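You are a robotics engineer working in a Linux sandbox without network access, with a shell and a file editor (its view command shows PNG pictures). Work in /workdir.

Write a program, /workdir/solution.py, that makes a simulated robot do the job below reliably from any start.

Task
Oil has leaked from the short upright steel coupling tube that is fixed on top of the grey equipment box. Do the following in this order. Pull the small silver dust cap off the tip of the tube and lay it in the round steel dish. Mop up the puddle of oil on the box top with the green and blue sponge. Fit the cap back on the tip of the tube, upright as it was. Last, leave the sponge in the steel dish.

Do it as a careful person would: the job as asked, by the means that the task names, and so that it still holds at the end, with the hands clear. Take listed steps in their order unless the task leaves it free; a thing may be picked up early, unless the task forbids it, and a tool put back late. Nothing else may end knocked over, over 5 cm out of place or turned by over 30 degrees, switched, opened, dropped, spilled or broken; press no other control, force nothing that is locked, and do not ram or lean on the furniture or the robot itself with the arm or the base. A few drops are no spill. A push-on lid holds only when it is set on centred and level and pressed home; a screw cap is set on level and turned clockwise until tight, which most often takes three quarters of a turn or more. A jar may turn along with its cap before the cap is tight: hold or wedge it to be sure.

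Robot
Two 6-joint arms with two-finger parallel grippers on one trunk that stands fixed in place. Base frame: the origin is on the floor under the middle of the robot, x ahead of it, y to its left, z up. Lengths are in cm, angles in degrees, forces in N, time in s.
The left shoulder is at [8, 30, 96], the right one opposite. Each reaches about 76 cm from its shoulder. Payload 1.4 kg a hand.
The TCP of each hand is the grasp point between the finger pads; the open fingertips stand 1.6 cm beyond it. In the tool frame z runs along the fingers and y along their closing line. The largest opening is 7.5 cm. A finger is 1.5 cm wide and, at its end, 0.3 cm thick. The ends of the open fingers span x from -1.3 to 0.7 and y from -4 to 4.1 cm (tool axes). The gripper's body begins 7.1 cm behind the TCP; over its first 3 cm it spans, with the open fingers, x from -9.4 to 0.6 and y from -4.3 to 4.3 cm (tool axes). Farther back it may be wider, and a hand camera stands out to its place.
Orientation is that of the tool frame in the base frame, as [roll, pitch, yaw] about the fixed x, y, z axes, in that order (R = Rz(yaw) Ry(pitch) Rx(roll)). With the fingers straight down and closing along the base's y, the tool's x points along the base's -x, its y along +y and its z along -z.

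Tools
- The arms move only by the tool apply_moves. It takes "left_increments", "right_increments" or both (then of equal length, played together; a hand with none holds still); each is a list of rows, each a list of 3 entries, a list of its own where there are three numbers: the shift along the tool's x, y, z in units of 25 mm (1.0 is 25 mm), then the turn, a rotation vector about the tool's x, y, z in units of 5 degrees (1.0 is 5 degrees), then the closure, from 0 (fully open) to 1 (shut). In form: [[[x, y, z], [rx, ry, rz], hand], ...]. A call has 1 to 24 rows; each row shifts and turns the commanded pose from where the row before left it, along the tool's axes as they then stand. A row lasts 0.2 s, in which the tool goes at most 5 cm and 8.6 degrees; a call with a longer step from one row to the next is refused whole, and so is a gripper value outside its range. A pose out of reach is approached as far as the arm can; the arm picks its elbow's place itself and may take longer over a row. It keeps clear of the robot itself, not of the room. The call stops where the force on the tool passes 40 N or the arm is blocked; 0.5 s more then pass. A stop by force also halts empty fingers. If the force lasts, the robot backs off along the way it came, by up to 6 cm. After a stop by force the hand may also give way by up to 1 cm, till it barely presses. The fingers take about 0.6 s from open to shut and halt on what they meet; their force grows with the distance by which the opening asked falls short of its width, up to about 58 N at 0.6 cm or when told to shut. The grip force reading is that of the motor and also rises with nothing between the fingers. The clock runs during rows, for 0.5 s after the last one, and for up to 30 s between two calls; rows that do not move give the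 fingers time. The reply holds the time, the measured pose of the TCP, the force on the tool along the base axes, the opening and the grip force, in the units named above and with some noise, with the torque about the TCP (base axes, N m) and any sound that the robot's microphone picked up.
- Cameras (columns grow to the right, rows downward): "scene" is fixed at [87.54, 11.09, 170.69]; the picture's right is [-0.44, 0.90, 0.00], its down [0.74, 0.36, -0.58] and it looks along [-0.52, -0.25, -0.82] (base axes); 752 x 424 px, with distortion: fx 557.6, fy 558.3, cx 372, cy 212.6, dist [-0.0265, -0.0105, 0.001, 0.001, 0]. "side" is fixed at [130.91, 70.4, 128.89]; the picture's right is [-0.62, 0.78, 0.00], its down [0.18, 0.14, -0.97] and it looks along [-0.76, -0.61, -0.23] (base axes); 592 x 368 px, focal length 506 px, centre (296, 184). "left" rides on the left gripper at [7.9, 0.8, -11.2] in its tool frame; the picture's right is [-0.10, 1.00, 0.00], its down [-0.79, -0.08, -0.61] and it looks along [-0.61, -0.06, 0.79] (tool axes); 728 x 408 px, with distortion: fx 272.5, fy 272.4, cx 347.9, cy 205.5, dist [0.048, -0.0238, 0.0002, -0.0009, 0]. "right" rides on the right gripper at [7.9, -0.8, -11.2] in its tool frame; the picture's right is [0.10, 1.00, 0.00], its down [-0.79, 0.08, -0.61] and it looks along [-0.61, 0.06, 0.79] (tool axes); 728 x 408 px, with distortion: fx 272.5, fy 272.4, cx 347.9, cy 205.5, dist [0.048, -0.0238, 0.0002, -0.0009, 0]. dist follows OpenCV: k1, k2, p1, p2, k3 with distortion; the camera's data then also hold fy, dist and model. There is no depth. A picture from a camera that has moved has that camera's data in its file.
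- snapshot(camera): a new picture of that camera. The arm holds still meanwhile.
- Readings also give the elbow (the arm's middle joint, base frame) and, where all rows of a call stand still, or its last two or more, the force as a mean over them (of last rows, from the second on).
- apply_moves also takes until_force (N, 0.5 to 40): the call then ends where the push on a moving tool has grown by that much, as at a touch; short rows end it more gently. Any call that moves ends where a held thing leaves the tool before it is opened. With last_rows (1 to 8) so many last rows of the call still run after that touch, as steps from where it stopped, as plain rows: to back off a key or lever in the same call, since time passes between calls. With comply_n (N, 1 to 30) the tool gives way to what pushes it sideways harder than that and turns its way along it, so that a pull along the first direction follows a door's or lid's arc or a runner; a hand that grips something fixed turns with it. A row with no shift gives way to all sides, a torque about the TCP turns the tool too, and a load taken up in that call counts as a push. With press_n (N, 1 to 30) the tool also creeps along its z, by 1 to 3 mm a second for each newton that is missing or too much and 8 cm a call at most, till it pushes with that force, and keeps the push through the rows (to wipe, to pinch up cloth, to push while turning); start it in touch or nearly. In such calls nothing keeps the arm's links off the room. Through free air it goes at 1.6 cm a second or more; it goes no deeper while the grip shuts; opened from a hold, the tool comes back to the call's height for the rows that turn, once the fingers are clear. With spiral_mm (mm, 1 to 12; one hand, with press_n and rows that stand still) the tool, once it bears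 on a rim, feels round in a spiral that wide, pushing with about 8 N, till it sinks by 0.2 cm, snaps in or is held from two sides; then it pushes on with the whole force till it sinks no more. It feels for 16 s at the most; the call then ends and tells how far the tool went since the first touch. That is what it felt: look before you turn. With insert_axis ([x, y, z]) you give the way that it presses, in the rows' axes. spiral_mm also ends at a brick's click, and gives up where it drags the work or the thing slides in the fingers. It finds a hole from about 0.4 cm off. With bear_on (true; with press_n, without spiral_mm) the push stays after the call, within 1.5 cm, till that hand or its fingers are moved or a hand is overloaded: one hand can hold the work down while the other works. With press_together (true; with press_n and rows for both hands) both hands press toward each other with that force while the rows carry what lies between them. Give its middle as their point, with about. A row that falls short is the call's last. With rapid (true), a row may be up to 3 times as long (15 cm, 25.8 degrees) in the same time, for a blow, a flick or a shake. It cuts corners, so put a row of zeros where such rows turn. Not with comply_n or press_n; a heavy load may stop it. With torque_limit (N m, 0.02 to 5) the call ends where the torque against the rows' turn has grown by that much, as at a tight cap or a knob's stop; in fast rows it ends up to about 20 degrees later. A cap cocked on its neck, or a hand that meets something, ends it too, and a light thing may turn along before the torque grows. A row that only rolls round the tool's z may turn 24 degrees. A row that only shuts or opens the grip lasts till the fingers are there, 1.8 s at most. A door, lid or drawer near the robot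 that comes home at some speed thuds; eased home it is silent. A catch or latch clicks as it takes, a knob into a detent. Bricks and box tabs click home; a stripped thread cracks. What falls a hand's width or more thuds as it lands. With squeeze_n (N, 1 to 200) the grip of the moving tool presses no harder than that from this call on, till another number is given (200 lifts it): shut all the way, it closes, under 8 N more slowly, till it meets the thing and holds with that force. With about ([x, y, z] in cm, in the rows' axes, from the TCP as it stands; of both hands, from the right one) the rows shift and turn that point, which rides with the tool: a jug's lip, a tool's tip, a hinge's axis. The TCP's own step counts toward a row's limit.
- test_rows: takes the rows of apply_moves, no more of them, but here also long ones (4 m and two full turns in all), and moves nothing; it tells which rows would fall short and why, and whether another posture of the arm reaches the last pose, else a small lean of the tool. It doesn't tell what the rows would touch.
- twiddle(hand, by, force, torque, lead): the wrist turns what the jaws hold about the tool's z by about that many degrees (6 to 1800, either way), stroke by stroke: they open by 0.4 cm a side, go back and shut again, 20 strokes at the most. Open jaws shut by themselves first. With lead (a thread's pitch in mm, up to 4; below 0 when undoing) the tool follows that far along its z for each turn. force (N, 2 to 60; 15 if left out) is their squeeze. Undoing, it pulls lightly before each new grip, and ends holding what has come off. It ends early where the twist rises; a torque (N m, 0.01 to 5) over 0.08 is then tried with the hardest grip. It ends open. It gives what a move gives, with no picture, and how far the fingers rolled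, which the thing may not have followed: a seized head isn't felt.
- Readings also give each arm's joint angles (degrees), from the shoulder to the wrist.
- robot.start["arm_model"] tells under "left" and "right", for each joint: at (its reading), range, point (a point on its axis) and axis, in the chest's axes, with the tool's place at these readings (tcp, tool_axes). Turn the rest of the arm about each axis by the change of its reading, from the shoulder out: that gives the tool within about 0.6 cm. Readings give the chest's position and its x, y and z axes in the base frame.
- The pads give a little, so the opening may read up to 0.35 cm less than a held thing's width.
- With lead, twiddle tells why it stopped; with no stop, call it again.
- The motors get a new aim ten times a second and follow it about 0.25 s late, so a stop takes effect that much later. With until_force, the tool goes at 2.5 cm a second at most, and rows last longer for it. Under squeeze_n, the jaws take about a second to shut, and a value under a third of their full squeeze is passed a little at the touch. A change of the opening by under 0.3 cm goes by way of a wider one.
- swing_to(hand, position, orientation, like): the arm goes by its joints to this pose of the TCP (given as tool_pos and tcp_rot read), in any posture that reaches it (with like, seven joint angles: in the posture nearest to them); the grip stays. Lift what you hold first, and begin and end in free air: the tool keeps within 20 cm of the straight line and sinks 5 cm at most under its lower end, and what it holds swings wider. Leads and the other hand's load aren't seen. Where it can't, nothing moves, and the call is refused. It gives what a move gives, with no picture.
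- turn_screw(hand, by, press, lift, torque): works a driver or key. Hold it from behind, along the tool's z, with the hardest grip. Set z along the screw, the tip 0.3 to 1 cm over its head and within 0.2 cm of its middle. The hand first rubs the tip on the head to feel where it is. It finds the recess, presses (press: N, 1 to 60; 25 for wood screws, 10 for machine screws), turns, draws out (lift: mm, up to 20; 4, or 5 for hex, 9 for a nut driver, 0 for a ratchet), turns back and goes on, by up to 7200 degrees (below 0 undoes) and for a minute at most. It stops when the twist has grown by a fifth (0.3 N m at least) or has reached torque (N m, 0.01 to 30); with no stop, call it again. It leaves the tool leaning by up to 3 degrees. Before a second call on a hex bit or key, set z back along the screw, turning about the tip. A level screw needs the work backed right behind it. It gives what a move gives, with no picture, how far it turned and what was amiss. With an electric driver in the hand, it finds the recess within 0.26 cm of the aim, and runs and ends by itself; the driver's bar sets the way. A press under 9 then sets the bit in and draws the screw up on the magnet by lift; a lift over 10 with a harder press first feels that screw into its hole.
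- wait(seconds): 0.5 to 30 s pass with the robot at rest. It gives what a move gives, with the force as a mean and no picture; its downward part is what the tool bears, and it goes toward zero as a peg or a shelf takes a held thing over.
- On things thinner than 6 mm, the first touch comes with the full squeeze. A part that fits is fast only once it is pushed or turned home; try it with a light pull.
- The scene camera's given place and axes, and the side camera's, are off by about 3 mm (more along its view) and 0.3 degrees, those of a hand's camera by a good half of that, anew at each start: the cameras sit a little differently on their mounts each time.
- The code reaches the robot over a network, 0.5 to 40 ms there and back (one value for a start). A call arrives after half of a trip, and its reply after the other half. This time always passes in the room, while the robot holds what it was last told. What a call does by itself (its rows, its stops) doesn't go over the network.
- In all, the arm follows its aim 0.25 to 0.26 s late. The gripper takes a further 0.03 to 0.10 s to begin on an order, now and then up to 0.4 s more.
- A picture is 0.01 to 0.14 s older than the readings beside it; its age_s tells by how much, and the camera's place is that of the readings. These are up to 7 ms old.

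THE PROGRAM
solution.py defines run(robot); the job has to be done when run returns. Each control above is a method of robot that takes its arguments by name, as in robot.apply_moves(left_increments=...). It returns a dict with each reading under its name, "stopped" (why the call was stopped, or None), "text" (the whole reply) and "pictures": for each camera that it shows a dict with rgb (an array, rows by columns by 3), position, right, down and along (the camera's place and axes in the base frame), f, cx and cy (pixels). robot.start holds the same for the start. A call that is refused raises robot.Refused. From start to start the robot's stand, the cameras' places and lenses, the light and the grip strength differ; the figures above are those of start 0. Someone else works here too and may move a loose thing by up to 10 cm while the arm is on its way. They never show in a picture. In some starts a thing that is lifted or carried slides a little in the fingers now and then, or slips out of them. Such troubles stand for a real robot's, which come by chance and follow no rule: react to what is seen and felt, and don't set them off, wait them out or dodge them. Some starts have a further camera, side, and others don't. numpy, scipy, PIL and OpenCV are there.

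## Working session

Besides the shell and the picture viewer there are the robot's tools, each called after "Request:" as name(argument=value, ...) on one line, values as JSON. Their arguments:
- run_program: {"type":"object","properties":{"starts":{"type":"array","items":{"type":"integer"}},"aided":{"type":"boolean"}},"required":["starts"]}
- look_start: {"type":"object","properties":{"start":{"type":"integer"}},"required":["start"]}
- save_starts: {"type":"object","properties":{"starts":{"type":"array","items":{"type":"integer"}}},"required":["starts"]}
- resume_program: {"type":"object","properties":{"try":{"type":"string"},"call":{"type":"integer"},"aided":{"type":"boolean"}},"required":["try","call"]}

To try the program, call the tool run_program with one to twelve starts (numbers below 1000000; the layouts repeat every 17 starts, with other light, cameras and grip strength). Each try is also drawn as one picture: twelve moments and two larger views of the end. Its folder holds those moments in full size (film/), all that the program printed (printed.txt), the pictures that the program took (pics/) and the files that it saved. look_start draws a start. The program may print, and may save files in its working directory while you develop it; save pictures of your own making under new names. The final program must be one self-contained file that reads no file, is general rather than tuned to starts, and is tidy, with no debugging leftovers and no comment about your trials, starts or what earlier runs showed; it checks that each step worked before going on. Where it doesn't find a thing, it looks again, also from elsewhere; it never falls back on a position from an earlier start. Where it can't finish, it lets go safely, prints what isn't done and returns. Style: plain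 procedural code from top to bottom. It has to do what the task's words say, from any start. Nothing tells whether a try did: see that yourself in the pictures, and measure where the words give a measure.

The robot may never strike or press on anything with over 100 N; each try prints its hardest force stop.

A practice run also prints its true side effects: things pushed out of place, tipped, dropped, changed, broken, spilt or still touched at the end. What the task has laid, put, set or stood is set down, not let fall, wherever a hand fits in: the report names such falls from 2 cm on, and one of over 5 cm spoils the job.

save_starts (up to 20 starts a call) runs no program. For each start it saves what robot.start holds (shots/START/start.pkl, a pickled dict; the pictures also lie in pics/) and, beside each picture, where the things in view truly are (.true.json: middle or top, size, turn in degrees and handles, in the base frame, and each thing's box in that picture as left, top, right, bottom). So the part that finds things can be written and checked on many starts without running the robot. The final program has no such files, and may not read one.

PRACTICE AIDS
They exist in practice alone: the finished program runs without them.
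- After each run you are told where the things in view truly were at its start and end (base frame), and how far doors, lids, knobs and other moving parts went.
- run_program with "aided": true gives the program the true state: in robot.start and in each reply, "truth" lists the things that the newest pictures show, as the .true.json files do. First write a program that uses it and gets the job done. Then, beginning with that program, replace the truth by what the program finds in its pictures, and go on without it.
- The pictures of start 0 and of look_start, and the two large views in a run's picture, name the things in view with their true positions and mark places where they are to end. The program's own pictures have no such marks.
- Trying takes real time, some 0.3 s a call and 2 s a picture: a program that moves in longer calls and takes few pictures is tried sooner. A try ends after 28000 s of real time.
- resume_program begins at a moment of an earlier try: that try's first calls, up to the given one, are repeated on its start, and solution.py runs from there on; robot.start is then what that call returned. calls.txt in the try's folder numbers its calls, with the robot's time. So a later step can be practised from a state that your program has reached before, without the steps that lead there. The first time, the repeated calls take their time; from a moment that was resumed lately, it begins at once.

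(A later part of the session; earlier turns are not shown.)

```bash
cd /workdir; wc -l tmp/main.py; sed -n 1,420p tmp/main.py
```

```text
1216 tmp/main.py
"""Pull the dust cap off the coupling, mop up the oil, refit the cap and leave the sponge in the dish.

The right arm does the work, guided by the camera on its hand. Lengths are in cm, forces in N.
"""
from itertools import chain
from types import SimpleNamespace

import cv2
import numpy as np
from numpy.linalg import norm
from scipy.optimize import least_squares
from scipy.spatial.transform import Rotation

UP = np.array([0.0, 0.0, 1.0])

# The arm. Its third joint is rigid.
JOINTS = [0, 1, 3, 4, 5, 6]
STIFFNESS = np.array([80.0, 80.0, 80.0, 10.0, 10.0, 10.0]) * 100  # N cm / rad
FRICTION = np.radians([0.13, 0.65, 0.25, 0.22, 0.22, 0.2])  # how far a joint trails its command
MARGIN = np.radians([3, 3, 33, 3, 3, 3])  # kept from the joints' limits; a stretched elbow can correct nothing
NIMBLE = [0, 2, 3]  # swivel, elbow and wrist pitch: the joints for small corrections
FULL_OPENING = 7.5
FINGERTIPS = np.array([[0.45, -3.93, 1.6], [0.45, 3.93, 1.6]])  # corners that the camera sees, tool frame
FINGER = np.array([[0.7, 2.6, 1.6], [0.7, 3.1, 0], [0.7, 4, -2.9], [-1.3, 2.6, 1.6], [-3.1, 2.9, -0.7]])  # open for the cap
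CAMERA = np.array([7.9, -0.8, -11.2])
CAMERA_AND_SIGHT = np.array([[10, -3, -10], [10, 1.5, -10], [4, 0, -5], [2.7, 0, -3], [1.5, 0, -1]])
UNDERSIDE = np.vstack([FINGER, FINGER * [1, -1, 1], CAMERA_AND_SIGHT])
TILT = 30.0  # the fingers lean forward by this much, which gives the arm its reach
FAST, SLOW = 2.0, 0.4  # cm a row
FIRM, GENTLE = 40, 5  # squeeze

# The things. Heights are taken from the box top.
CAP_WIDTH, CAP_HEIGHT, CAP_OPENING = 2.2, 1.7, 4.5
CAP_SEAT, TUBE_TIP, TUBE_RADIUS = 3.4, 4.6, 2.1
DISH_RADIUS, DISH_FLOOR_RADIUS, DISH_FLOOR, DISH_RIM = 7.5, 6.1, 1.4, 4.3
SPONGE_LENGTH, SPONGE_WIDTH, SPONGE_HEIGHT = 9.0, 6.0, 3.2

arm = SimpleNamespace()
world = SimpleNamespace()


class Failed(Exception):
    """A step cannot be finished."""


class Slipped(Exception):
    """The held thing, of the given width, has left the fingers."""


# ---------------------------------------------------------------- geometry

def turned(rotvec):
    return Rotation.from_rotvec(rotvec).as_matrix()


def rotvec(matrix):
    return Rotation.from_matrix(matrix).as_rotvec()


def heading(yaw):
    return np.array([np.cos(yaw), np.sin(yaw), 0.0])


def across(yaw):
    return heading(yaw + np.pi / 2)


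def bearing(point):
    """The direction in which the arm's first joint sees a point."""
    x, y = point[:2] - arm.points[0][:2]
    return np.arctan2(y, x)


def facing(yaw, tilt=TILT):
    """Fingers down and leaning toward yaw, with a level closing line."""
    return turned(yaw * UP) @ turned([0, -np.radians(tilt), 0]) @ np.diag([-1.0, 1.0, -1.0])


def at_height(point, z):
    return np.array([point[0], point[1], z])


def apart(a, b):
    return norm(a[..., :2] - b[..., :2], axis=-1)


def grid(centre, radius, step):
    """A level square of points, in rows and columns."""
    steps = np.arange(-radius, radius, step)
    return centre + np.stack(np.meshgrid(steps, steps, [0.0]), -1)[:, :, 0]


def grip_point(foot, yaw):
    """Where the TCP stands to hold a cap: the fingertips end a little above its foot."""
    return foot - 0.6 * heading(yaw) + 2.05 * UP


def in_dish(point):
    return apart(point, world.dish) < DISH_FLOOR_RADIUS


def ground(points, dish_floor=DISH_FLOOR, dish_rim=DISH_RIM):
    """The height of the box top, or of what stands on it, under these points."""
    yaw = world.rest[1]
    offsets = (points - world.sponge) @ np.array([heading(yaw), across(yaw)]).T
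    on_sponge = (abs(offsets) < [SPONGE_LENGTH / 2, SPONGE_WIDTH / 2]).all(-1)
    return world.top + np.select(
        [apart(points, world.tube) < TUBE_RADIUS, in_dish(points), apart(points, world.dish) < DISH_RADIUS, on_sponge],
        [TUBE_TIP, dish_floor, dish_rim, SPONGE_HEIGHT])


def in_sight(feet, eye):
    """Whether a cap at each of these places would show from there, past the other things."""
    sight = (eye - feet) / norm(eye - feet, axis=-1, keepdims=True)
    way = np.array([feet + UP + step * sight for step in np.arange(1.5, 7, 0.5)])
    return (way[..., 2] > ground(way)).all(0)


def cap_places(centre, radius, step):
    """Where the foot of a loose cap may be, in rows and columns."""
    places = grid(centre, radius, step)
    places[..., 2] = ground(places, dish_rim=0)
    return places


# ---------------------------------------------------------------- moving the arm

def forward(q):
    """Position, orientation and Jacobian of the TCP at these joint angles."""
    turn, shift, axes, points = np.eye(3), np.zeros(3), [], []
    for axis, point, step in zip(arm.axes, arm.points, turned(arm.axes * (q - arm.home)[:, None])):
        axes.append(turn @ axis)
        points.append(turn @ point + shift)
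        shift, turn = shift + turn @ (point - step @ point), turn @ step
    tcp = turn @ arm.home_tcp + shift
    return tcp, turn @ arm.home_turn, np.vstack([np.cross(axes, tcp - points).T, np.transpose(axes)])


def inverse(position, turn, q):
    """The joint angles near q that give this pose, or None."""
    for _ in range(30):
        tcp, now, jacobian = forward(q)
        miss = np.r_[position - tcp, rotvec(turn @ now.T)]
        if norm(miss) < 1e-4:
            return q
        q = q + np.clip(np.linalg.lstsq(jacobian, miss, rcond=None)[0], -0.3, 0.3)
    return None


def reachable(position, turn):
    q = inverse(position, turn @ arm.skew.T, arm.home)
    return q is not None and (q > arm.range[:, 0] + MARGIN).all() and (q < arm.range[:, 1] - MARGIN).all()


def within_reach(position, turn):
    """That orientation, leant forward as much further as the reach to the position demands, or None."""
    for extra in np.radians(np.arange(0, 41, 2)):
        leant = turned(-extra * across(bearing(position))) @ turn
        if reachable(position, leant):
            return leant
    return None


def hand_turn():
    return arm.turn @ arm.skew


def take_readings(reply):
    """The TCP's place is read more finely than the joints, so these are trimmed to agree with it."""
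    arm.tcp, arm.gap = np.array(reply["right_tool_pos"], float), reply["right_finger_gap"]
    for sound in ("pop", "snap"):
        if sound in str(reply.get("heard")):
            arm.heard = sound
    joints = np.radians(reply["right_joint angles"])[JOINTS]
    position, _, jacobian = forward(joints)
    arm.joints = joints + np.linalg.pinv(jacobian[:3]) @ (arm.tcp - position)
    arm.turn = forward(arm.joints)[1]


def start_arm(robot):
    model = robot.start["arm_model"]["right"]
    chest, chest_axes = np.array(robot.start["chest position"]), np.array(robot.start["chest axes"])
    axes = np.array(model["axis"])[JOINTS] @ chest_axes
    arm.robot = robot
    arm.axes = axes / norm(axes, axis=1, keepdims=True)
    arm.points = chest + np.array(model["point"])[JOINTS] @ chest_axes
    arm.home, arm.range = np.radians(model["at"])[JOINTS], np.radians(model["range"])[JOINTS]
    arm.home_tcp = chest + np.array(model["tcp"]) @ chest_axes
    arm.home_turn = turned(rotvec((np.array(model["tool_axes"]) @ chest_axes).T))
    arm.skew = np.eye(3)  # from the tool's orientation as read to the true one
    arm.camera_shift = np.zeros(3)  # from the camera's place as given to the true one, tool frame
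    arm.closure, arm.holding, arm.heard = 0.0, None, None
    take_readings(robot.start)
    arm.command, arm.lead = arm.joints, np.zeros(6)
    arm.lookout, arm.lookout_turn = arm.tcp + 10 * UP, arm.turn


def play(rows, **options):
    """Run rows. Tells whether they ran to their end; if not, the command starts anew where the arm stands."""
    reply = arm.robot.apply_moves(right_increments=rows, **options)
    take_readings(reply)
    complete = not reply["stopped"] and "out of reach" not in reply["text"]
    if not complete:
        arm.command, arm.lead = arm.joints, np.zeros(6)
    if arm.holding and (arm.gap < 0.7 * arm.holding or "left the tool" in str(reply["stopped"])):
        width, arm.holding = arm.holding, None
        raise Slipped(width)
    return complete


def send(commands):
    """Play joint commands as rows. Tells whether all of them ran."""
    rows, (position, turn, _), q = [], forward(arm.command), arm.command
    for command in commands:
        parts = int(np.degrees(abs(command - q).max()) / 3.5) + 1
        for part in np.linspace(q, command, parts + 1)[1:]:
            new_position, new_turn, _ = forward(part)
            shift, swing = turn.T @ (new_position - position), np.degrees(rotvec(turn.T @ new_turn))
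            rows.append([list(shift / 2.5), list(swing / 5), arm.closure])
            position, turn = new_position, new_turn
        q = command
    arm.command = q
    return all(play(rows[first:first + 24]) for first in range(0, len(rows), 24))


def eased(count):
    return 0.5 - 0.5 * np.cos(np.pi * np.arange(1, count + 1) / count)


def move(goal, turn, speed=FAST, push=0.0):
    """Go straight to a pose and end pushing down with that force (up, below zero).

    Each joint is commanded ahead by its friction and by what the push bends it.
    """
    start, swing = arm.tcp, rotvec(arm.turn.T @ turn @ arm.skew.T)
    count = int(1.5 * max(norm(goal - start) / speed, np.degrees(norm(swing)) / 4, abs(push) / 4)) + 2
    q, strain, lead, commands = arm.joints, arm.command - arm.joints - arm.lead, np.zeros(6), []
    for share in eased(count):
        before, q = q, inverse(start + share * (goal - start), arm.turn @ turned(share * swing), q)
        if q is None or (q < arm.range[:, 0]).any() or (q > arm.range[:, 1]).any():
            raise Failed("a place is out of reach")
        lead = np.where(abs(q - before) > np.radians(0.05), np.sign(q - before) * FRICTION, lead)
        bend = -push * forward(q)[2][2] / STIFFNESS
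        commands.append(q + lead + share * bend + (1 - share) * strain)
    arm.lead = lead
    return send(commands + commands[-1:])


def nudge(shift, speed=SLOW):
    """Shift the TCP a little while the shoulder, which sticks most, rests."""
    count = int(norm(shift) / speed) + 1
    steps = [np.zeros(6)]
    for _ in range(count):
        step = steps[-1].copy()
        step[NIMBLE] += np.linalg.solve(forward(arm.joints + step)[2][:3, NIMBLE], shift / count)
        steps.append(step)
    lead = np.clip(2 * steps[-1], -FRICTION, FRICTION)
    start, arm.lead = arm.command - arm.lead + lead, lead
    return send([start + step for step in steps[1:] + steps[-1:]])


def settle(goal, within):
    """Correct till the TCP is that near. Tells whether the hand is free; if something holds it back, it eases off."""
    for _ in range(8):
        if norm((goal - arm.tcp) * [1, 1, 0.6]) < within:
            break
        start, shift = arm.tcp, 0.8 * (goal - arm.tcp)
        nudge(shift)
        if norm(shift) > 0.65 and (arm.tcp - start) @ shift < 0.2 * shift @ shift:
            relax()
            return False
    return True


def go(goal, turn, speed=FAST, within=0.5):
    """Move through free air to within that much of a pose. Tells whether the hand is free there."""
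    turn = within_reach(goal, turn)
    if turn is None:
        raise Failed("a place is out of reach")
    if not (move(goal, turn, speed) or move(goal, turn, SLOW)):
        raise Failed("the arm was stopped on its way")
    return settle(goal, within)


def relax():
    """Take all strain off the joints."""
    arm.lead = np.zeros(6)
    send(np.linspace(arm.command, arm.joints, 4)[1:])


def rise(z, speed=FAST):
    if arm.tcp[2] < z - 0.3:
        go(at_height(arm.tcp, z), hand_turn(), speed, within=1.0)


def set_fingers(opening, squeeze=FIRM):
    arm.closure, arm.holding = float(1 - opening / FULL_OPENING), None
    play([[[0, 0, 0], [0, 0, 0], arm.closure]] * 3, squeeze_n=squeeze)


def grasp(point, width, tolerance, squeeze):
    """Shut the fingers on a thing and note how its point lies in the hand. Tells whether they hold that width."""
    set_fingers(0, squeeze)
    if abs(arm.gap - width) > tolerance:
        return False
    arm.holding, arm.held = arm.gap, in_hand(point)
    arm.tilt = np.degrees(np.arccos(-hand_turn()[2, 2]))
    return True


def in_hand(point):
    return hand_turn().T @ (point - arm.tcp)


def held_point():
    return arm.tcp + hand_turn() @ arm.held


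def carry(point, yaw, speed=FAST, within=0.5):
    """Bring the held thing's point there, upright as it was gripped."""
    turn = facing(yaw, arm.tilt)
    go(point - turn @ arm.held, turn, speed, within)


def set_down(point, yaw, opening):
    """Lower the held thing till it rests on something at about that point, let it go and rise."""
    carry(point + 1.2 * UP, yaw, 2 * SLOW, within=0.4)
    aim = held_point()[2]
    for depth in (0.4, 0.9, 1.4, 1.9, 2.4):
        nudge((point[2] - depth - aim) * UP)
        aim = point[2] - depth
        if held_point()[2] > aim + 0.6:
            relax()
            set_fingers(opening)
            rise(world.clear, 2 * SLOW)
            return
    raise Failed("there is nothing to set the thing on")


def drag(start, end):
    """Press the shut fingertips on a point of a thing and slide it to another place."""
    turn = facing(bearing(start))
    tips = turn @ FINGERTIPS.mean(0)
    set_fingers(0)
    go(start - tips + 4 * UP, turn)
    for point in (start, end):
        move(point - tips, turn, SLOW, push=4)
    relax()
    rise(world.clear)


def park_left_arm(robot):
    """Lift the idle hand and move it outward, clear of the working one."""
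    position = np.array(robot.start["left_tool_pos"])
    turn = Rotation.from_euler("xyz", robot.start["left_tcp_rot"], degrees=True).as_matrix()
    shoulder = arm.points[1] * [1, -1, 1]
    for shift in ([0, 0, max(shoulder[2] + 5 - position[2], 0)], [0, max(shoulder[1] + 14 - position[1], 0), 0]):
        count = int(norm(shift) / FAST) + 1
        robot.apply_moves(left_increments=[[list(turn.T @ shift / count / 2.5), [0, 0, 0], 0]] * count)


# ---------------------------------------------------------------- cameras

def make_view(picture):
    return SimpleNamespace(
        rgb=picture["rgb"], position=np.array(picture["position"], float), edges={},
        axes=np.array([picture["right"], picture["down"], picture["along"]], float),
        lens=np.array([[picture["f"], 0, picture["cx"]], [0, picture.get("fy", picture["f"]), picture["cy"]], [0, 0, 1]]),
        dist=np.array(picture.get("dist", np.zeros(5)), float))


def rays(view, pixels):
    flat = cv2.undistortPoints(np.asarray(pixels, float).reshape(-1, 1, 2), view.lens, view.dist).reshape(-1, 2)
    along = np.c_[flat, np.ones(len(flat))] @ view.axes
    return along / norm(along, axis=1, keepdims=True)


def project(view, points):
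    local = (points - view.position) @ view.axes.T
    depth = np.maximum(local[..., 2], 0.1)
    x, y = local[..., 0] / depth, local[..., 1] / depth
    k1, k2, p1, p2, k3 = view.dist
    r2 = np.minimum(x * x + y * y, 3)
    scale = 1 + r2 * (k1 + r2 * (k2 + r2 * k3))
    u = x * scale + 2 * p1 * x * y + p2 * (r2 + 2 * x * x)
    v = y * scale + 2 * p2 * x * y + p1 * (r2 + 2 * y * y)
    return np.stack([u * view.lens[0, 0] + view.lens[0, 2], v * view.lens[1, 1] + view.lens[1, 2]], -1)


def true_vertical(view):
    """The direction in which the room's upright edges meet, or None where too few show."""
    grey = cv2.cvtColor(view.rgb, cv2.COLOR_RGB2GRAY)
    lines = cv2.createLineSegmentDetector().detect(grey)[0].reshape(-1, 4)
    length = norm(lines[:, :2] - lines[:, 2:], axis=1)
    u, v = np.clip((lines[:, :2] + lines[:, 2:]) / 2, 0, np.array(grey.shape[::-1]) - 1).astype(int).T
    on_gripper = (abs(u - view.lens[0, 2]) < 215) & (v > 150) & (cv2.erode(grey, np.ones((5, 5)))[v, u] < 60)
    keep = (length > 18) & ~on_gripper
    lines, length = lines[keep], length[keep]
    normals = np.cross(rays(view, lines[:, :2]), rays(view, lines[:, 2:]))
    normals /= norm(normals, axis=1, keepdims=True)
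    spread = np.radians(0.15 + 12 / length)
    steps = np.radians(np.arange(-8, 8.01, 0.25))
    tries = np.stack(np.meshgrid(steps, steps, [1.0]), -1).reshape(-1, 3)
    up = tries[(np.exp(-0.5 * (tries @ normals.T / spread) ** 2) @ length).argmax()]
    for _ in range(8):
        weighted = normals[:, :2].T * np.exp(-0.25 * (normals @ up / spread) ** 2) / spread ** 2
        information = weighted @ normals[:, :2] + np.eye(2)
        up = np.r_[np.linalg.solve(information, -weighted @ normals[:, 2]), 1]
    return up / norm(up) if np.linalg.eigvalsh(information)[0] > np.radians(0.5) ** -2 else None


def look():
    """A picture from the hand, with the camera's pose set plumb."""
    view = make_view(arm.robot.snapshot(camera="right")["pictures"]["right"])
    up = true_vertical(view)
    if up is not None:
        arm.skew = arm.turn.T @ turned(np.cross(up, UP)) @ arm.turn
    fix = arm.turn @ arm.skew @ arm.turn.T
    view.axes = view.axes @ fix.T
    view.position = arm.tcp + fix @ (view.position - arm.tcp + arm.turn @ arm.camera_shift)
```

```bash
cd /workdir; sed -n 420,820p tmp/main.py
```

```text
    view.position = arm.tcp + fix @ (view.position - arm.tcp + arm.turn @ arm.camera_shift)
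    return view


def look_at(point, back, height, side=0.0):
    """Look from that far behind, above and left of a point; where that is out of reach, from where the hand is."""
    yaw = bearing(point)
    goal = point - back * heading(yaw) + side * across(yaw) + height * UP
    if within_reach(goal, facing(bearing(goal))) is not None:
        rise(min(goal[2], world.clear))
        go(goal, facing(bearing(goal)), within=1.0)
    return look()


def look_from_outside():
    """A picture from the fixed camera, with the hand always in the same pose beside the box."""
    rise(world.clear)
    set_fingers(FULL_OPENING)
    go(arm.lookout, arm.lookout_turn @ arm.skew, within=0.3)
    return make_view(arm.robot.snapshot(camera="scene")["pictures"]["scene"])


def calibrate_camera(views):
    """Find the camera's true place on the hand from the tips of the open fingers. The last view is the present one."""
    view, zoom, half = views[-1], 4, 14
    grey = np.max([cv2.cvtColor(v.rgb, cv2.COLOR_RGB2GRAY) for v in views], axis=0)
    turn = hand_turn()
    tips, seen = arm.tcp + FINGERTIPS @ turn.T, []
    for corner in project(view, tips).round().astype(int) - half:
        patch = grey[corner[1]:corner[1] + 2 * half, corner[0]:corner[0] + 2 * half]
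        patch = cv2.resize(patch, None, fx=zoom, fy=zoom, interpolation=cv2.INTER_CUBIC)
        dark = (patch < np.percentile(patch, [5, 60]).mean()).astype(np.uint8)
        _, labels, stats, _ = cv2.connectedComponentsWithStats(dark)
        v, u = np.nonzero(labels == 1 + stats[1:, cv2.CC_STAT_AREA].argmax())
        seen.append(corner + (np.array([u[v < v.min() + 2 * zoom].mean(), v.min()]) + 0.5) / zoom - 0.5)
    away = np.eye(3) - np.einsum("ni,nj->nij", *[rays(view, seen)] * 2)
    shift = np.linalg.solve(away.sum(0), np.einsum("nij,nj->i", away, tips - view.position))
    if norm(shift) < 0.8:
        arm.camera_shift = arm.camera_shift + turn.T @ shift


# ---------------------------------------------------------------- finding the round steel things by their edges

def arc(radius, z, first, last, count):
    """Points and tangents on a level circle; angle zero faces the camera."""
    a = np.radians(np.linspace(first, last, count))
    return np.c_[radius * np.cos(a), radius * np.sin(a), np.full(count, z), -np.sin(a), np.cos(a), np.zeros(count)]


def flanks(radius, low, high, count):
    """Points and tangents on both outlines of an upright cylinder."""
    return np.array([[0.08 * radius, side * radius, z, 0, 0, 1] for side in (-1, 1) for z in np.linspace(low, high, count)])


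def lying_cap(angle):
    """Points and tangents on a cap that lies on its side, with the stripes that it mirrors along its axis."""
    axis = heading(angle) * np.sign(np.cos(angle))
    side = np.cross(axis, [1, 0, 1]) / norm(np.cross(axis, [1, 0, 1]))
    front = np.cross(side, axis)
    rims = [np.r_[end * axis + 1.08 * (np.cos(a) * side + np.sin(a) * front), np.cos(a) * front - np.sin(a) * side]
            for end, last in ((0.85, 360), (-0.85, 170)) for a in np.radians(np.arange(15, last, 20))]
    stripes = [np.r_[along * axis + 1.1 * (np.cos(a) * side + np.sin(a) * front), axis]
               for a in np.radians([0, 10, 50, 70, 90, 110, 130, 170, 180]) for along in (-0.5, 0, 0.5)]
    return np.array(rims + stripes) + [0, 0, CAP_WIDTH / 2, 0, 0, 0]


COLLAR = np.vstack([arc(1.45, 3.39, -130, 130, 18), arc(1.47, 2.66, -70, 70, 12), arc(1.57, 1.51, -70, 70, 12),
                    flanks(1.7, 1.8, 2.3, 4), flanks(1.6, 2.7, 3.2, 4)])
BARE_TUBE = np.vstack([COLLAR, flanks(0.88, 3.7, 4.3, 6)])
HELD_CAP = np.vstack([arc(1.06, 0, -75, 75, 16), arc(0.99, 1.52, -45, 45, 8), arc(0.99, 1.69, 135, 225, 10)])
CAP = np.vstack([arc(1.12, 0, -70, 70, 8), arc(1.02, 1.58, -70, 70, 12), arc(1.05, 1.69, 100, 260, 16),
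                 flanks(1.12, 0.2, 1.4, 6)])
LYING_CAPS = [lying_cap(angle) for angle in np.arange(8) * np.pi / 8]
CAPPED_TUBE = np.vstack([COLLAR, CAP + [0, 0, CAP_SEAT, 0, 0, 0]])
DISH = np.vstack([arc(7.3, 4.15, 0, 350, 36), arc(7.0, 3.85, 5, 355, 36), arc(6.11, 1.48, 95, 265, 18)])


def edge_field(view, blur):
    """Strength and doubled direction of the picture's edges, much the same for faint and strong ones."""
    if blur not in view.edges:
        image = cv2.GaussianBlur(view.rgb.astype(np.float32), (0, 0), blur)
        gx, gy = cv2.Scharr(image, -1, 1, 0) / 32, cv2.Scharr(image, -1, 0, 1) / 32
        xx, xy, yy = (gx * gx).mean(2), (gx * gy).mean(2), (gy * gy).mean(2)
        size = np.sqrt(xx + yy) + 1e-6
        view.edges[blur] = np.dstack([xx - yy, 2 * xy]) / (size * (size + 6 / max(blur, 1)))[..., None]
    return view.edges[blur]


def frames_toward(view, places):
    """At each place, upright axes of which the first points toward the camera."""
    toward = (view.position - places) * [1, 1, 0]
    toward /= norm(toward, axis=-1, keepdims=True)
    return np.stack([toward, np.cross(UP, toward), np.broadcast_to(UP, toward.shape)], axis=-2)


def match(view, model, places, blur):
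    """How well the model's edges show with its foot at each place: 1 at best, 0 by chance."""
    scores = []
    for chunk in np.array_split(places, len(places) // 3000 + 1):
        frames = frames_toward(view, chunk)
        points = chunk[:, None] + model[:, :3] @ frames
        pixels = project(view, points)
        tx, ty = np.moveaxis(project(view, points + 0.05 * model[:, 3:] @ frames) - pixels, -1, 0)
        field = cv2.remap(edge_field(view, blur), pixels.astype(np.float32), None, cv2.INTER_LINEAR)
        agreement = (field[..., 0] * (ty * ty - tx * tx) - field[..., 1] * 2 * tx * ty) / (tx * tx + ty * ty + 1e-12)
        scores.append(agreement.mean(1))
    return np.concatenate(scores)


def refine(view, model, place, sideways, deep=0.0, level=False):
    """The best place and its score within that much across and along the line of sight; with level, at the same height."""
    z, pixel = place[2], norm(place - view.position) / view.lens[0, 0]
    for step, blur in ((pixel, 1.0), (pixel / 3, 0.7), (pixel / 9, 0.7)):
        sight = (place - view.position) / norm(place - view.position)
        right = np.cross(sight, UP) / norm(sight[:2])
        steps = step * np.arange(-round(sideways / step), round(sideways / step) + 1)
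        offsets = np.stack(np.meshgrid(steps, steps, np.linspace(-deep, deep, 9 if deep else 1)), -1).reshape(-1, 3)
        places = place + offsets @ np.array([right, np.cross(sight, right), sight])
        if level:
            places = view.position + (places - view.position) * (z - view.position[2]) / (places[:, 2:] - view.position[2])
        scores = match(view, model, places, blur)
        place, sideways, deep = places[scores.argmax()], 1.4 * step, deep / 3
    return place, scores.max()


def track(view, model, place, sideways):
    """Follow a thing to its place in this view. Its size tells its distance only roughly, and counts half."""
    near, _ = refine(view, model, place, sideways)
    sized, score = refine(view, model, near, 0.15, 0.8)
    return (near + sized) / 2, score


def search(view, model, centre, radius, deep=0.0):
    """The best place and its score within a radius of the centre, at or about its height."""
    rows, columns = view.rgb.shape[:2]
    sight = rays(view, np.mgrid[0:columns:2, -40:rows:2].reshape(2, -1).T)
    sight = sight[sight[:, 2] < -0.25]
    places = view.position + sight * (centre[2] - view.position[2]) / sight[:, 2:]
    places = places[apart(places, centre) < radius]
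    if not len(places):
        return centre, 0.0
    scores, found = match(view, model, places, 1.5), []
    for _ in range(4):
        place = places[scores.argmax()]
        scores[apart(places, place) < 0.6] = -1
        found.append(refine(view, model, place, norm(place - view.position) / 90, deep, level=not deep))
    return max(found, key=lambda item: item[1])


def see_new_caps(before, now):
    """The likeliest places for a cap that one view shows and an earlier view of the same camera does not."""
    places = cap_places((world.tube + world.dish) / 2, 26, 0.25).reshape(-1, 3)
    change = SimpleNamespace(**{**vars(now), "rgb": now.rgb.astype(int) - before.rgb, "edges": {}})
    scores = np.max([np.minimum(match(now, model, places, 0.8), match(change, model, places, 0.8))
                     for model in LYING_CAPS + [CAP]], axis=0)
    seen, found = project(now, places + UP), []
    place = world.tube + CAP_SEAT * UP
    for _ in range(3):
        near = 2.5 * now.lens[0, 0] / norm(place - now.position)
        scores[norm(seen - project(now, place + UP), axis=1) < near] = -1
        place = places[scores.argmax()]
        found.append(place)
    return found


def see_loose_cap(views, centre, radius):
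    """The foot of the likeliest cap in several views, its axis' direction if it lies on its side, and the score."""
    step, count, total, witnesses = max(radius / 60, 0.08), len(LYING_CAPS), 0, 0
    square = cap_places(centre, radius, step)
    places, shape = square.reshape(-1, 3), square.shape[:2] + (-1,)
    for view in views:
        scores = np.array([match(view, model, places, 0.7 + 4 * step) for model in LYING_CAPS + [CAP]]).T
        x, y, _ = (view.position - places).T
        seen_as = (np.arange(count) - np.round(np.arctan2(y, x) / np.pi * count).astype(int)[:, None]) % count
        scores[:, :count] = np.take_along_axis(scores, seen_as, 1)
        slack = np.ones((round(0.6 / step) | 1,) * 2)  # the views disagree by a few millimetres
        pixels = project(view, square + UP)
        shown = in_sight(square, view.position) & ((pixels > 0) & (pixels < view.rgb.shape[1::-1])).all(-1)
        total, witnesses = total + cv2.dilate(scores.reshape(shape), slack) * shown[..., None], witnesses + shown
    total = cv2.blur(total / np.sqrt(len(views) * np.maximum(witnesses, 1))[..., None], (3, 3)).reshape(len(places), -1)
    total[apart(places, world.tube) < TUBE_RADIUS + CAP_WIDTH / 2] = 0
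    place, pose = np.unravel_index(total.argmax(), total.shape)
    return places[place], np.pi * pose / count if pose < count else None, total.max()


def shows_mouth(views, foot):
    """Whether a standing cap is upside down: its hollow is darker by the near rim than on the far wall."""
    patches, ratios = (arc(0.7, CAP_HEIGHT, -90, 90, 12), arc(0.45, CAP_HEIGHT, 125, 235, 12)), []
    for view in views:
        place = refine(view, CAP, foot, 0.4, level=True)[0]
        grey = cv2.GaussianBlur(view.rgb.mean(2), (0, 0), 0.7)
        pixels = project(view, place + np.array(patches)[..., :3] @ frames_toward(view, place))
        near, far = np.median(cv2.remap(grey, pixels.astype(np.float32), None, cv2.INTER_LINEAR), axis=1)
        ratios.append((far + 1) / (near + 1))
    return np.median(ratios) > 1.22


# ---------------------------------------------------------------- finding the sponge and the oil by their colours

def balanced(view):
    """The picture without its colour cast."""
    image = cv2.GaussianBlur(view.rgb.astype(np.float32), (0, 0), 0.6)
    greys = image[::4, ::4].reshape(-1, 3)
    greys = greys[(greys.min(1) > 50) & (greys.max(1) < 235)]
    return image / np.median(greys / greys.mean(1, keepdims=True), axis=0)


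def green_layer():
    """Corner points of the sponge's green layer, from the middle of its top."""
    a = np.radians([0, 30, 60, 90])
    corner = np.c_[3.87 + 0.7 * np.cos(a), 2.44 + 0.7 * np.sin(a)]
    return np.array([[sx * x, sy * y, z] for x, y in corner for sx in (-1, 1) for sy in (-1, 1) for z in (0, -0.52)])


def outline_misfit(pose, view, outline, layer):
    """Pixels by which each point of the outline lies outside the green layer, given its place, yaw and any lean."""
    local = (pose[:3] + Rotation.from_euler("zyx"[:len(pose) - 3], pose[3:]).apply(layer) - view.position) @ view.axes.T
    flat = local[:, :2] / np.maximum(local[:, 2:], 0.1)
    hull = flat[cv2.convexHull(flat.astype(np.float32), returnPoints=False).ravel()]
    sides = np.roll(hull, -1, axis=0) - hull
    normals = sides[:, ::-1] * [1, -1] / (norm(sides, axis=1, keepdims=True) + 1e-9)
    return (outline @ normals.T - (normals * hull).sum(1)).max(1) * view.lens[0, 0] + 0.8


def see_sponge(view, leaning=False):
    """The middle of the sponge's top and the direction of its length, or None. It is taken to lie flat, or to lean."""
    leans = [(0.5, 0), (-0.5, 0), (0, 0.5), (0, -0.5)] if leaning else [()]
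    red, green, blue = np.moveaxis(balanced(view), 2, 0)
    mask = ((green - np.maximum(red, blue)) / (green + 10) > 0.15).astype(np.uint8)
    contours = cv2.findContours(cv2.morphologyEx(mask, cv2.MORPH_OPEN, np.ones((3, 3))),
                                cv2.RETR_EXTERNAL, cv2.CHAIN_APPROX_NONE)[0]
    for contour in sorted(contours, key=cv2.contourArea, reverse=True)[:3]:
        pixels = contour[:, 0]
        inside = (pixels.min(1) > 1) & (pixels < np.array(mask.shape[::-1]) - 2).all(1)
        if cv2.contourArea(contour) < 250 or inside.mean() < 0.75:
            continue
        sight = rays(view, pixels[inside])
        if sight[:, 2].max() > -0.05:
            continue
        middle, (a, b), angle = cv2.minAreaRect((sight[:, :2] / -sight[:, 2:]).astype(np.float32))
        drop = np.sqrt(1.1 * SPONGE_LENGTH * SPONGE_WIDTH / (a * b))
        local = sight @ view.axes.T
        guesses = [np.r_[view.position + drop * np.r_[middle, -1], np.radians(angle + extra), lean]
                   for extra in (0, 90) for lean in leans]
        fits = [least_squares(outline_misfit, guess, loss="cauchy", x_scale=[1, 1, 1] + [0.1] * (len(guess) - 3),
                              max_nfev=40, args=(view, local[:, :2] / local[:, 2:], green_layer())) for guess in guesses]
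        best = min(fits, key=lambda fit: fit.cost)
        if np.mean(abs(best.fun) < 1.5) > 0.7:
            top, yaw = best.x[:3], best.x[3]
            return top, bearing(top) + (yaw - bearing(top) + np.pi / 2) % np.pi - np.pi / 2
    return None


def see_oil(views, centre, radius):
    """Points of the box top that look olive in two views. Reflections move from view to view."""
    points = grid(centre, radius, 0.1)
    votes = np.zeros(points.shape[:2])
    for view in views:
        patch = cv2.remap(balanced(view), project(view, points).astype(np.float32), None, cv2.INTER_LINEAR)
        red, green, blue = np.moveaxis(cv2.GaussianBlur(patch, (0, 0), 1.2), 2, 0)
        votes += ((green - blue - 1.5 * abs(red - green + 2)) / (green + 10) > 0.06) & (green < 215)
    mask = ((votes >= 2) & (apart(points, centre) < radius)).astype(np.uint8)
    return points[cv2.morphologyEx(mask, cv2.MORPH_OPEN, np.ones((3, 3))) > 0]


# ---------------------------------------------------------------- finding things, with the arm's help

def look_around(point):
    """Views of the box top about a point, from one place after another."""
    for side in (0, -10, 10, -20, 20):
        yield look_at(at_height(point, world.top), 10, 17, side)


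def survey():
    """Find the height of the box top, the sponge, the tube, the dish and the oil."""
    world.first_view = look_from_outside()
    seen = see_sponge(world.first_view)
    middle = seen[0] if seen else arm.points[0] + 45 * heading(0.4)
    world.top = (middle[2] if seen else world.clear - 8) - SPONGE_HEIGHT
    views, tubes, dishes, seen = [], [], [], None
    for view in look_around(middle):
        views.append(view)
        seen = seen or see_sponge(view)
        if seen and len(views) > 1:
            foot = seen[0] - SPONGE_HEIGHT * UP
            for earlier in views[len(tubes):]:
                tubes.append(search(earlier, CAPPED_TUBE, foot, 40, deep=1.5))
                dishes.append(search(earlier, DISH, foot, 40, deep=1.5))
            tube, dish = (max(found, key=lambda item: item[1]) for found in (tubes, dishes))
            oil = see_oil(views, at_height(tube[0], foot[2]), 22)
            if tube[1] > 0.4 and dish[1] > 0.35 and len(oil) > 300:
                calibrate_camera(views)
                world.sponge, world.rest, world.tube, world.dish = seen[0], seen, tube[0], dish[0]
                world.puddle, world.oil, world.capped, world.dish_slid = np.median(oil, axis=0), None, True, False
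                world.top, world.clear = foot[2], foot[2] + DISH_RIM + 3.8
                return
    raise Failed("the sponge, the tube, the dish and the oil were not all found")


def find_tube():
    """Bring the hand over the tube and see whether the cap is on it."""
    for back, height, side in ((4, 12, 0), (2, 10, 3), (2, 10, -3), (7, 13, 0)):
        view = look_at(world.tube, back, height, side)
        place, score = search(view, COLLAR, world.tube, 2.5, deep=0.7)
        if score > 0.4:
            world.tube = place
            world.capped = refine(view, CAPPED_TUBE, place, 0.2)[1] > refine(view, BARE_TUBE, place, 0.2)[1] - 0.15
            return
    raise Failed("the tube was not found")


def find_dish(height):
    """Bring the hand over the dish, wherever it stands now."""
    for side in (0, -10, 10, None):
        for _ in range(2):
            view = look_at(at_height(world.dish, world.top), 4, height)
            place, score = search(view, DISH, at_height(world.dish, world.top), 14, deep=1.0)
            if score < 0.3:
                break
            moved, world.dish = apart(place, world.dish), place
            if moved < 2:
                return view
        if side is not None:
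            centre = at_height(world.dish, world.top)
            place, score = search(look_at(centre, 10, height + 6, side), DISH, centre, 14, deep=1.0)
            if score > 0.33:
                world.dish = place
    raise Failed("the dish was not found")


def find_sponge():
    """The middle of the sponge's top, the direction of its length, and whether it lies flat."""
    for view in chain([look_at(at_height(world.sponge, world.top), 6, 12)], look_around(world.sponge)):
        for leaning in (False, True):
            seen = see_sponge(view, leaning)
            if seen:
                world.sponge, yaw = seen
                return world.sponge, yaw, not leaning
    raise Failed("the sponge was not found")


def find_oil():
    centre = at_height(world.puddle, world.top)
    return see_oil([look_at(centre, back, 11, side) for back, side in ((3, 6), (8, 0), (3, -6))], centre, 10)


def find_cap_in_dish():
    """The foot of the cap that was stood in the dish, or None."""
    for _ in range(2):
        view = find_dish(11)
        floor = world.dish + DISH_FLOOR * UP
        cap, score = search(view, CAP, floor, 5.5)
        go(grip_point(cap, bearing(cap)) + 7 * UP, facing(bearing(cap)))
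        cap, score = search(look(), CAP, floor, 5.5)
        if score > 0.4:
            return cap
    return None


def best_approach(cap, axis=None):
    """The direction from which the hand gets at a cap most freely. A lying one is best taken along its axis."""
    offsets = np.radians(sorted(range(-80, 81, 20), key=abs))
    if axis is not None:
        along = (axis - bearing(cap) + 0.75 * np.pi) % np.pi - 0.75 * np.pi
        offsets = np.r_[along + np.radians([0, 90, -90, 180]), offsets]
    slack = 0.7 * np.array([heading(angle) for angle in np.arange(8) * np.pi / 4])
    yaws, costs = bearing(cap) + offsets, []
    for rank, yaw in enumerate(yaws):
        goal = grip_point(cap, yaw)
        turn = within_reach(goal, facing(yaw))
        if turn is None or within_reach(goal + 7 * UP, facing(yaw)) is None:
            costs.append(np.inf)
            continue
        points = goal + UNDERSIDE @ turn.T + slack[:, None]
        touching = np.sum(points[..., 2] < ground(points, DISH_FLOOR if in_dish(cap) else DISH_RIM)) / len(slack)
        costs.append(touching + 0.04 * rank + 3 * norm(rotvec(turn.T @ facing(yaw))))
    return yaws[np.argmin(costs)]


def likely_cap_places():
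    """What is new to the fixed camera, and then what looks most like a cap to the hand, from part to part of the box."""
    yield from see_new_caps(world.first_view, look_from_outside())
    ahead = 9 * heading(bearing(world.sponge))
    for sides in ((-12, 0, 12), (-16, -8), (8, 16)):
        for centre in (world.cap, world.sponge + ahead, world.dish, world.tube, world.puddle - ahead):
            centre = at_height(centre, world.top)
            yield see_loose_cap([look_at(centre, 4, 12, side) for side in sides], centre, 12)[0]


def look_closely(cap):
    """Up to three views of a place on the box top, from directions that are free and well apart."""
    poses, views = [], []
    for yaw in bearing(cap) + np.radians(np.arange(-80, 81, 20)):
        goal = at_height(grip_point(cap, yaw), max(cap[2] + 9, world.clear))
        if within_reach(goal, facing(yaw)) is not None and in_sight(cap, goal + facing(yaw) @ CAMERA):
            poses.append((goal, facing(yaw)))
    for number in sorted({len(poses) * quarter // 4 for quarter in (1, 2, 3)} if poses else ()):
        go(*poses[number])
        views.append(look())
    return views
```

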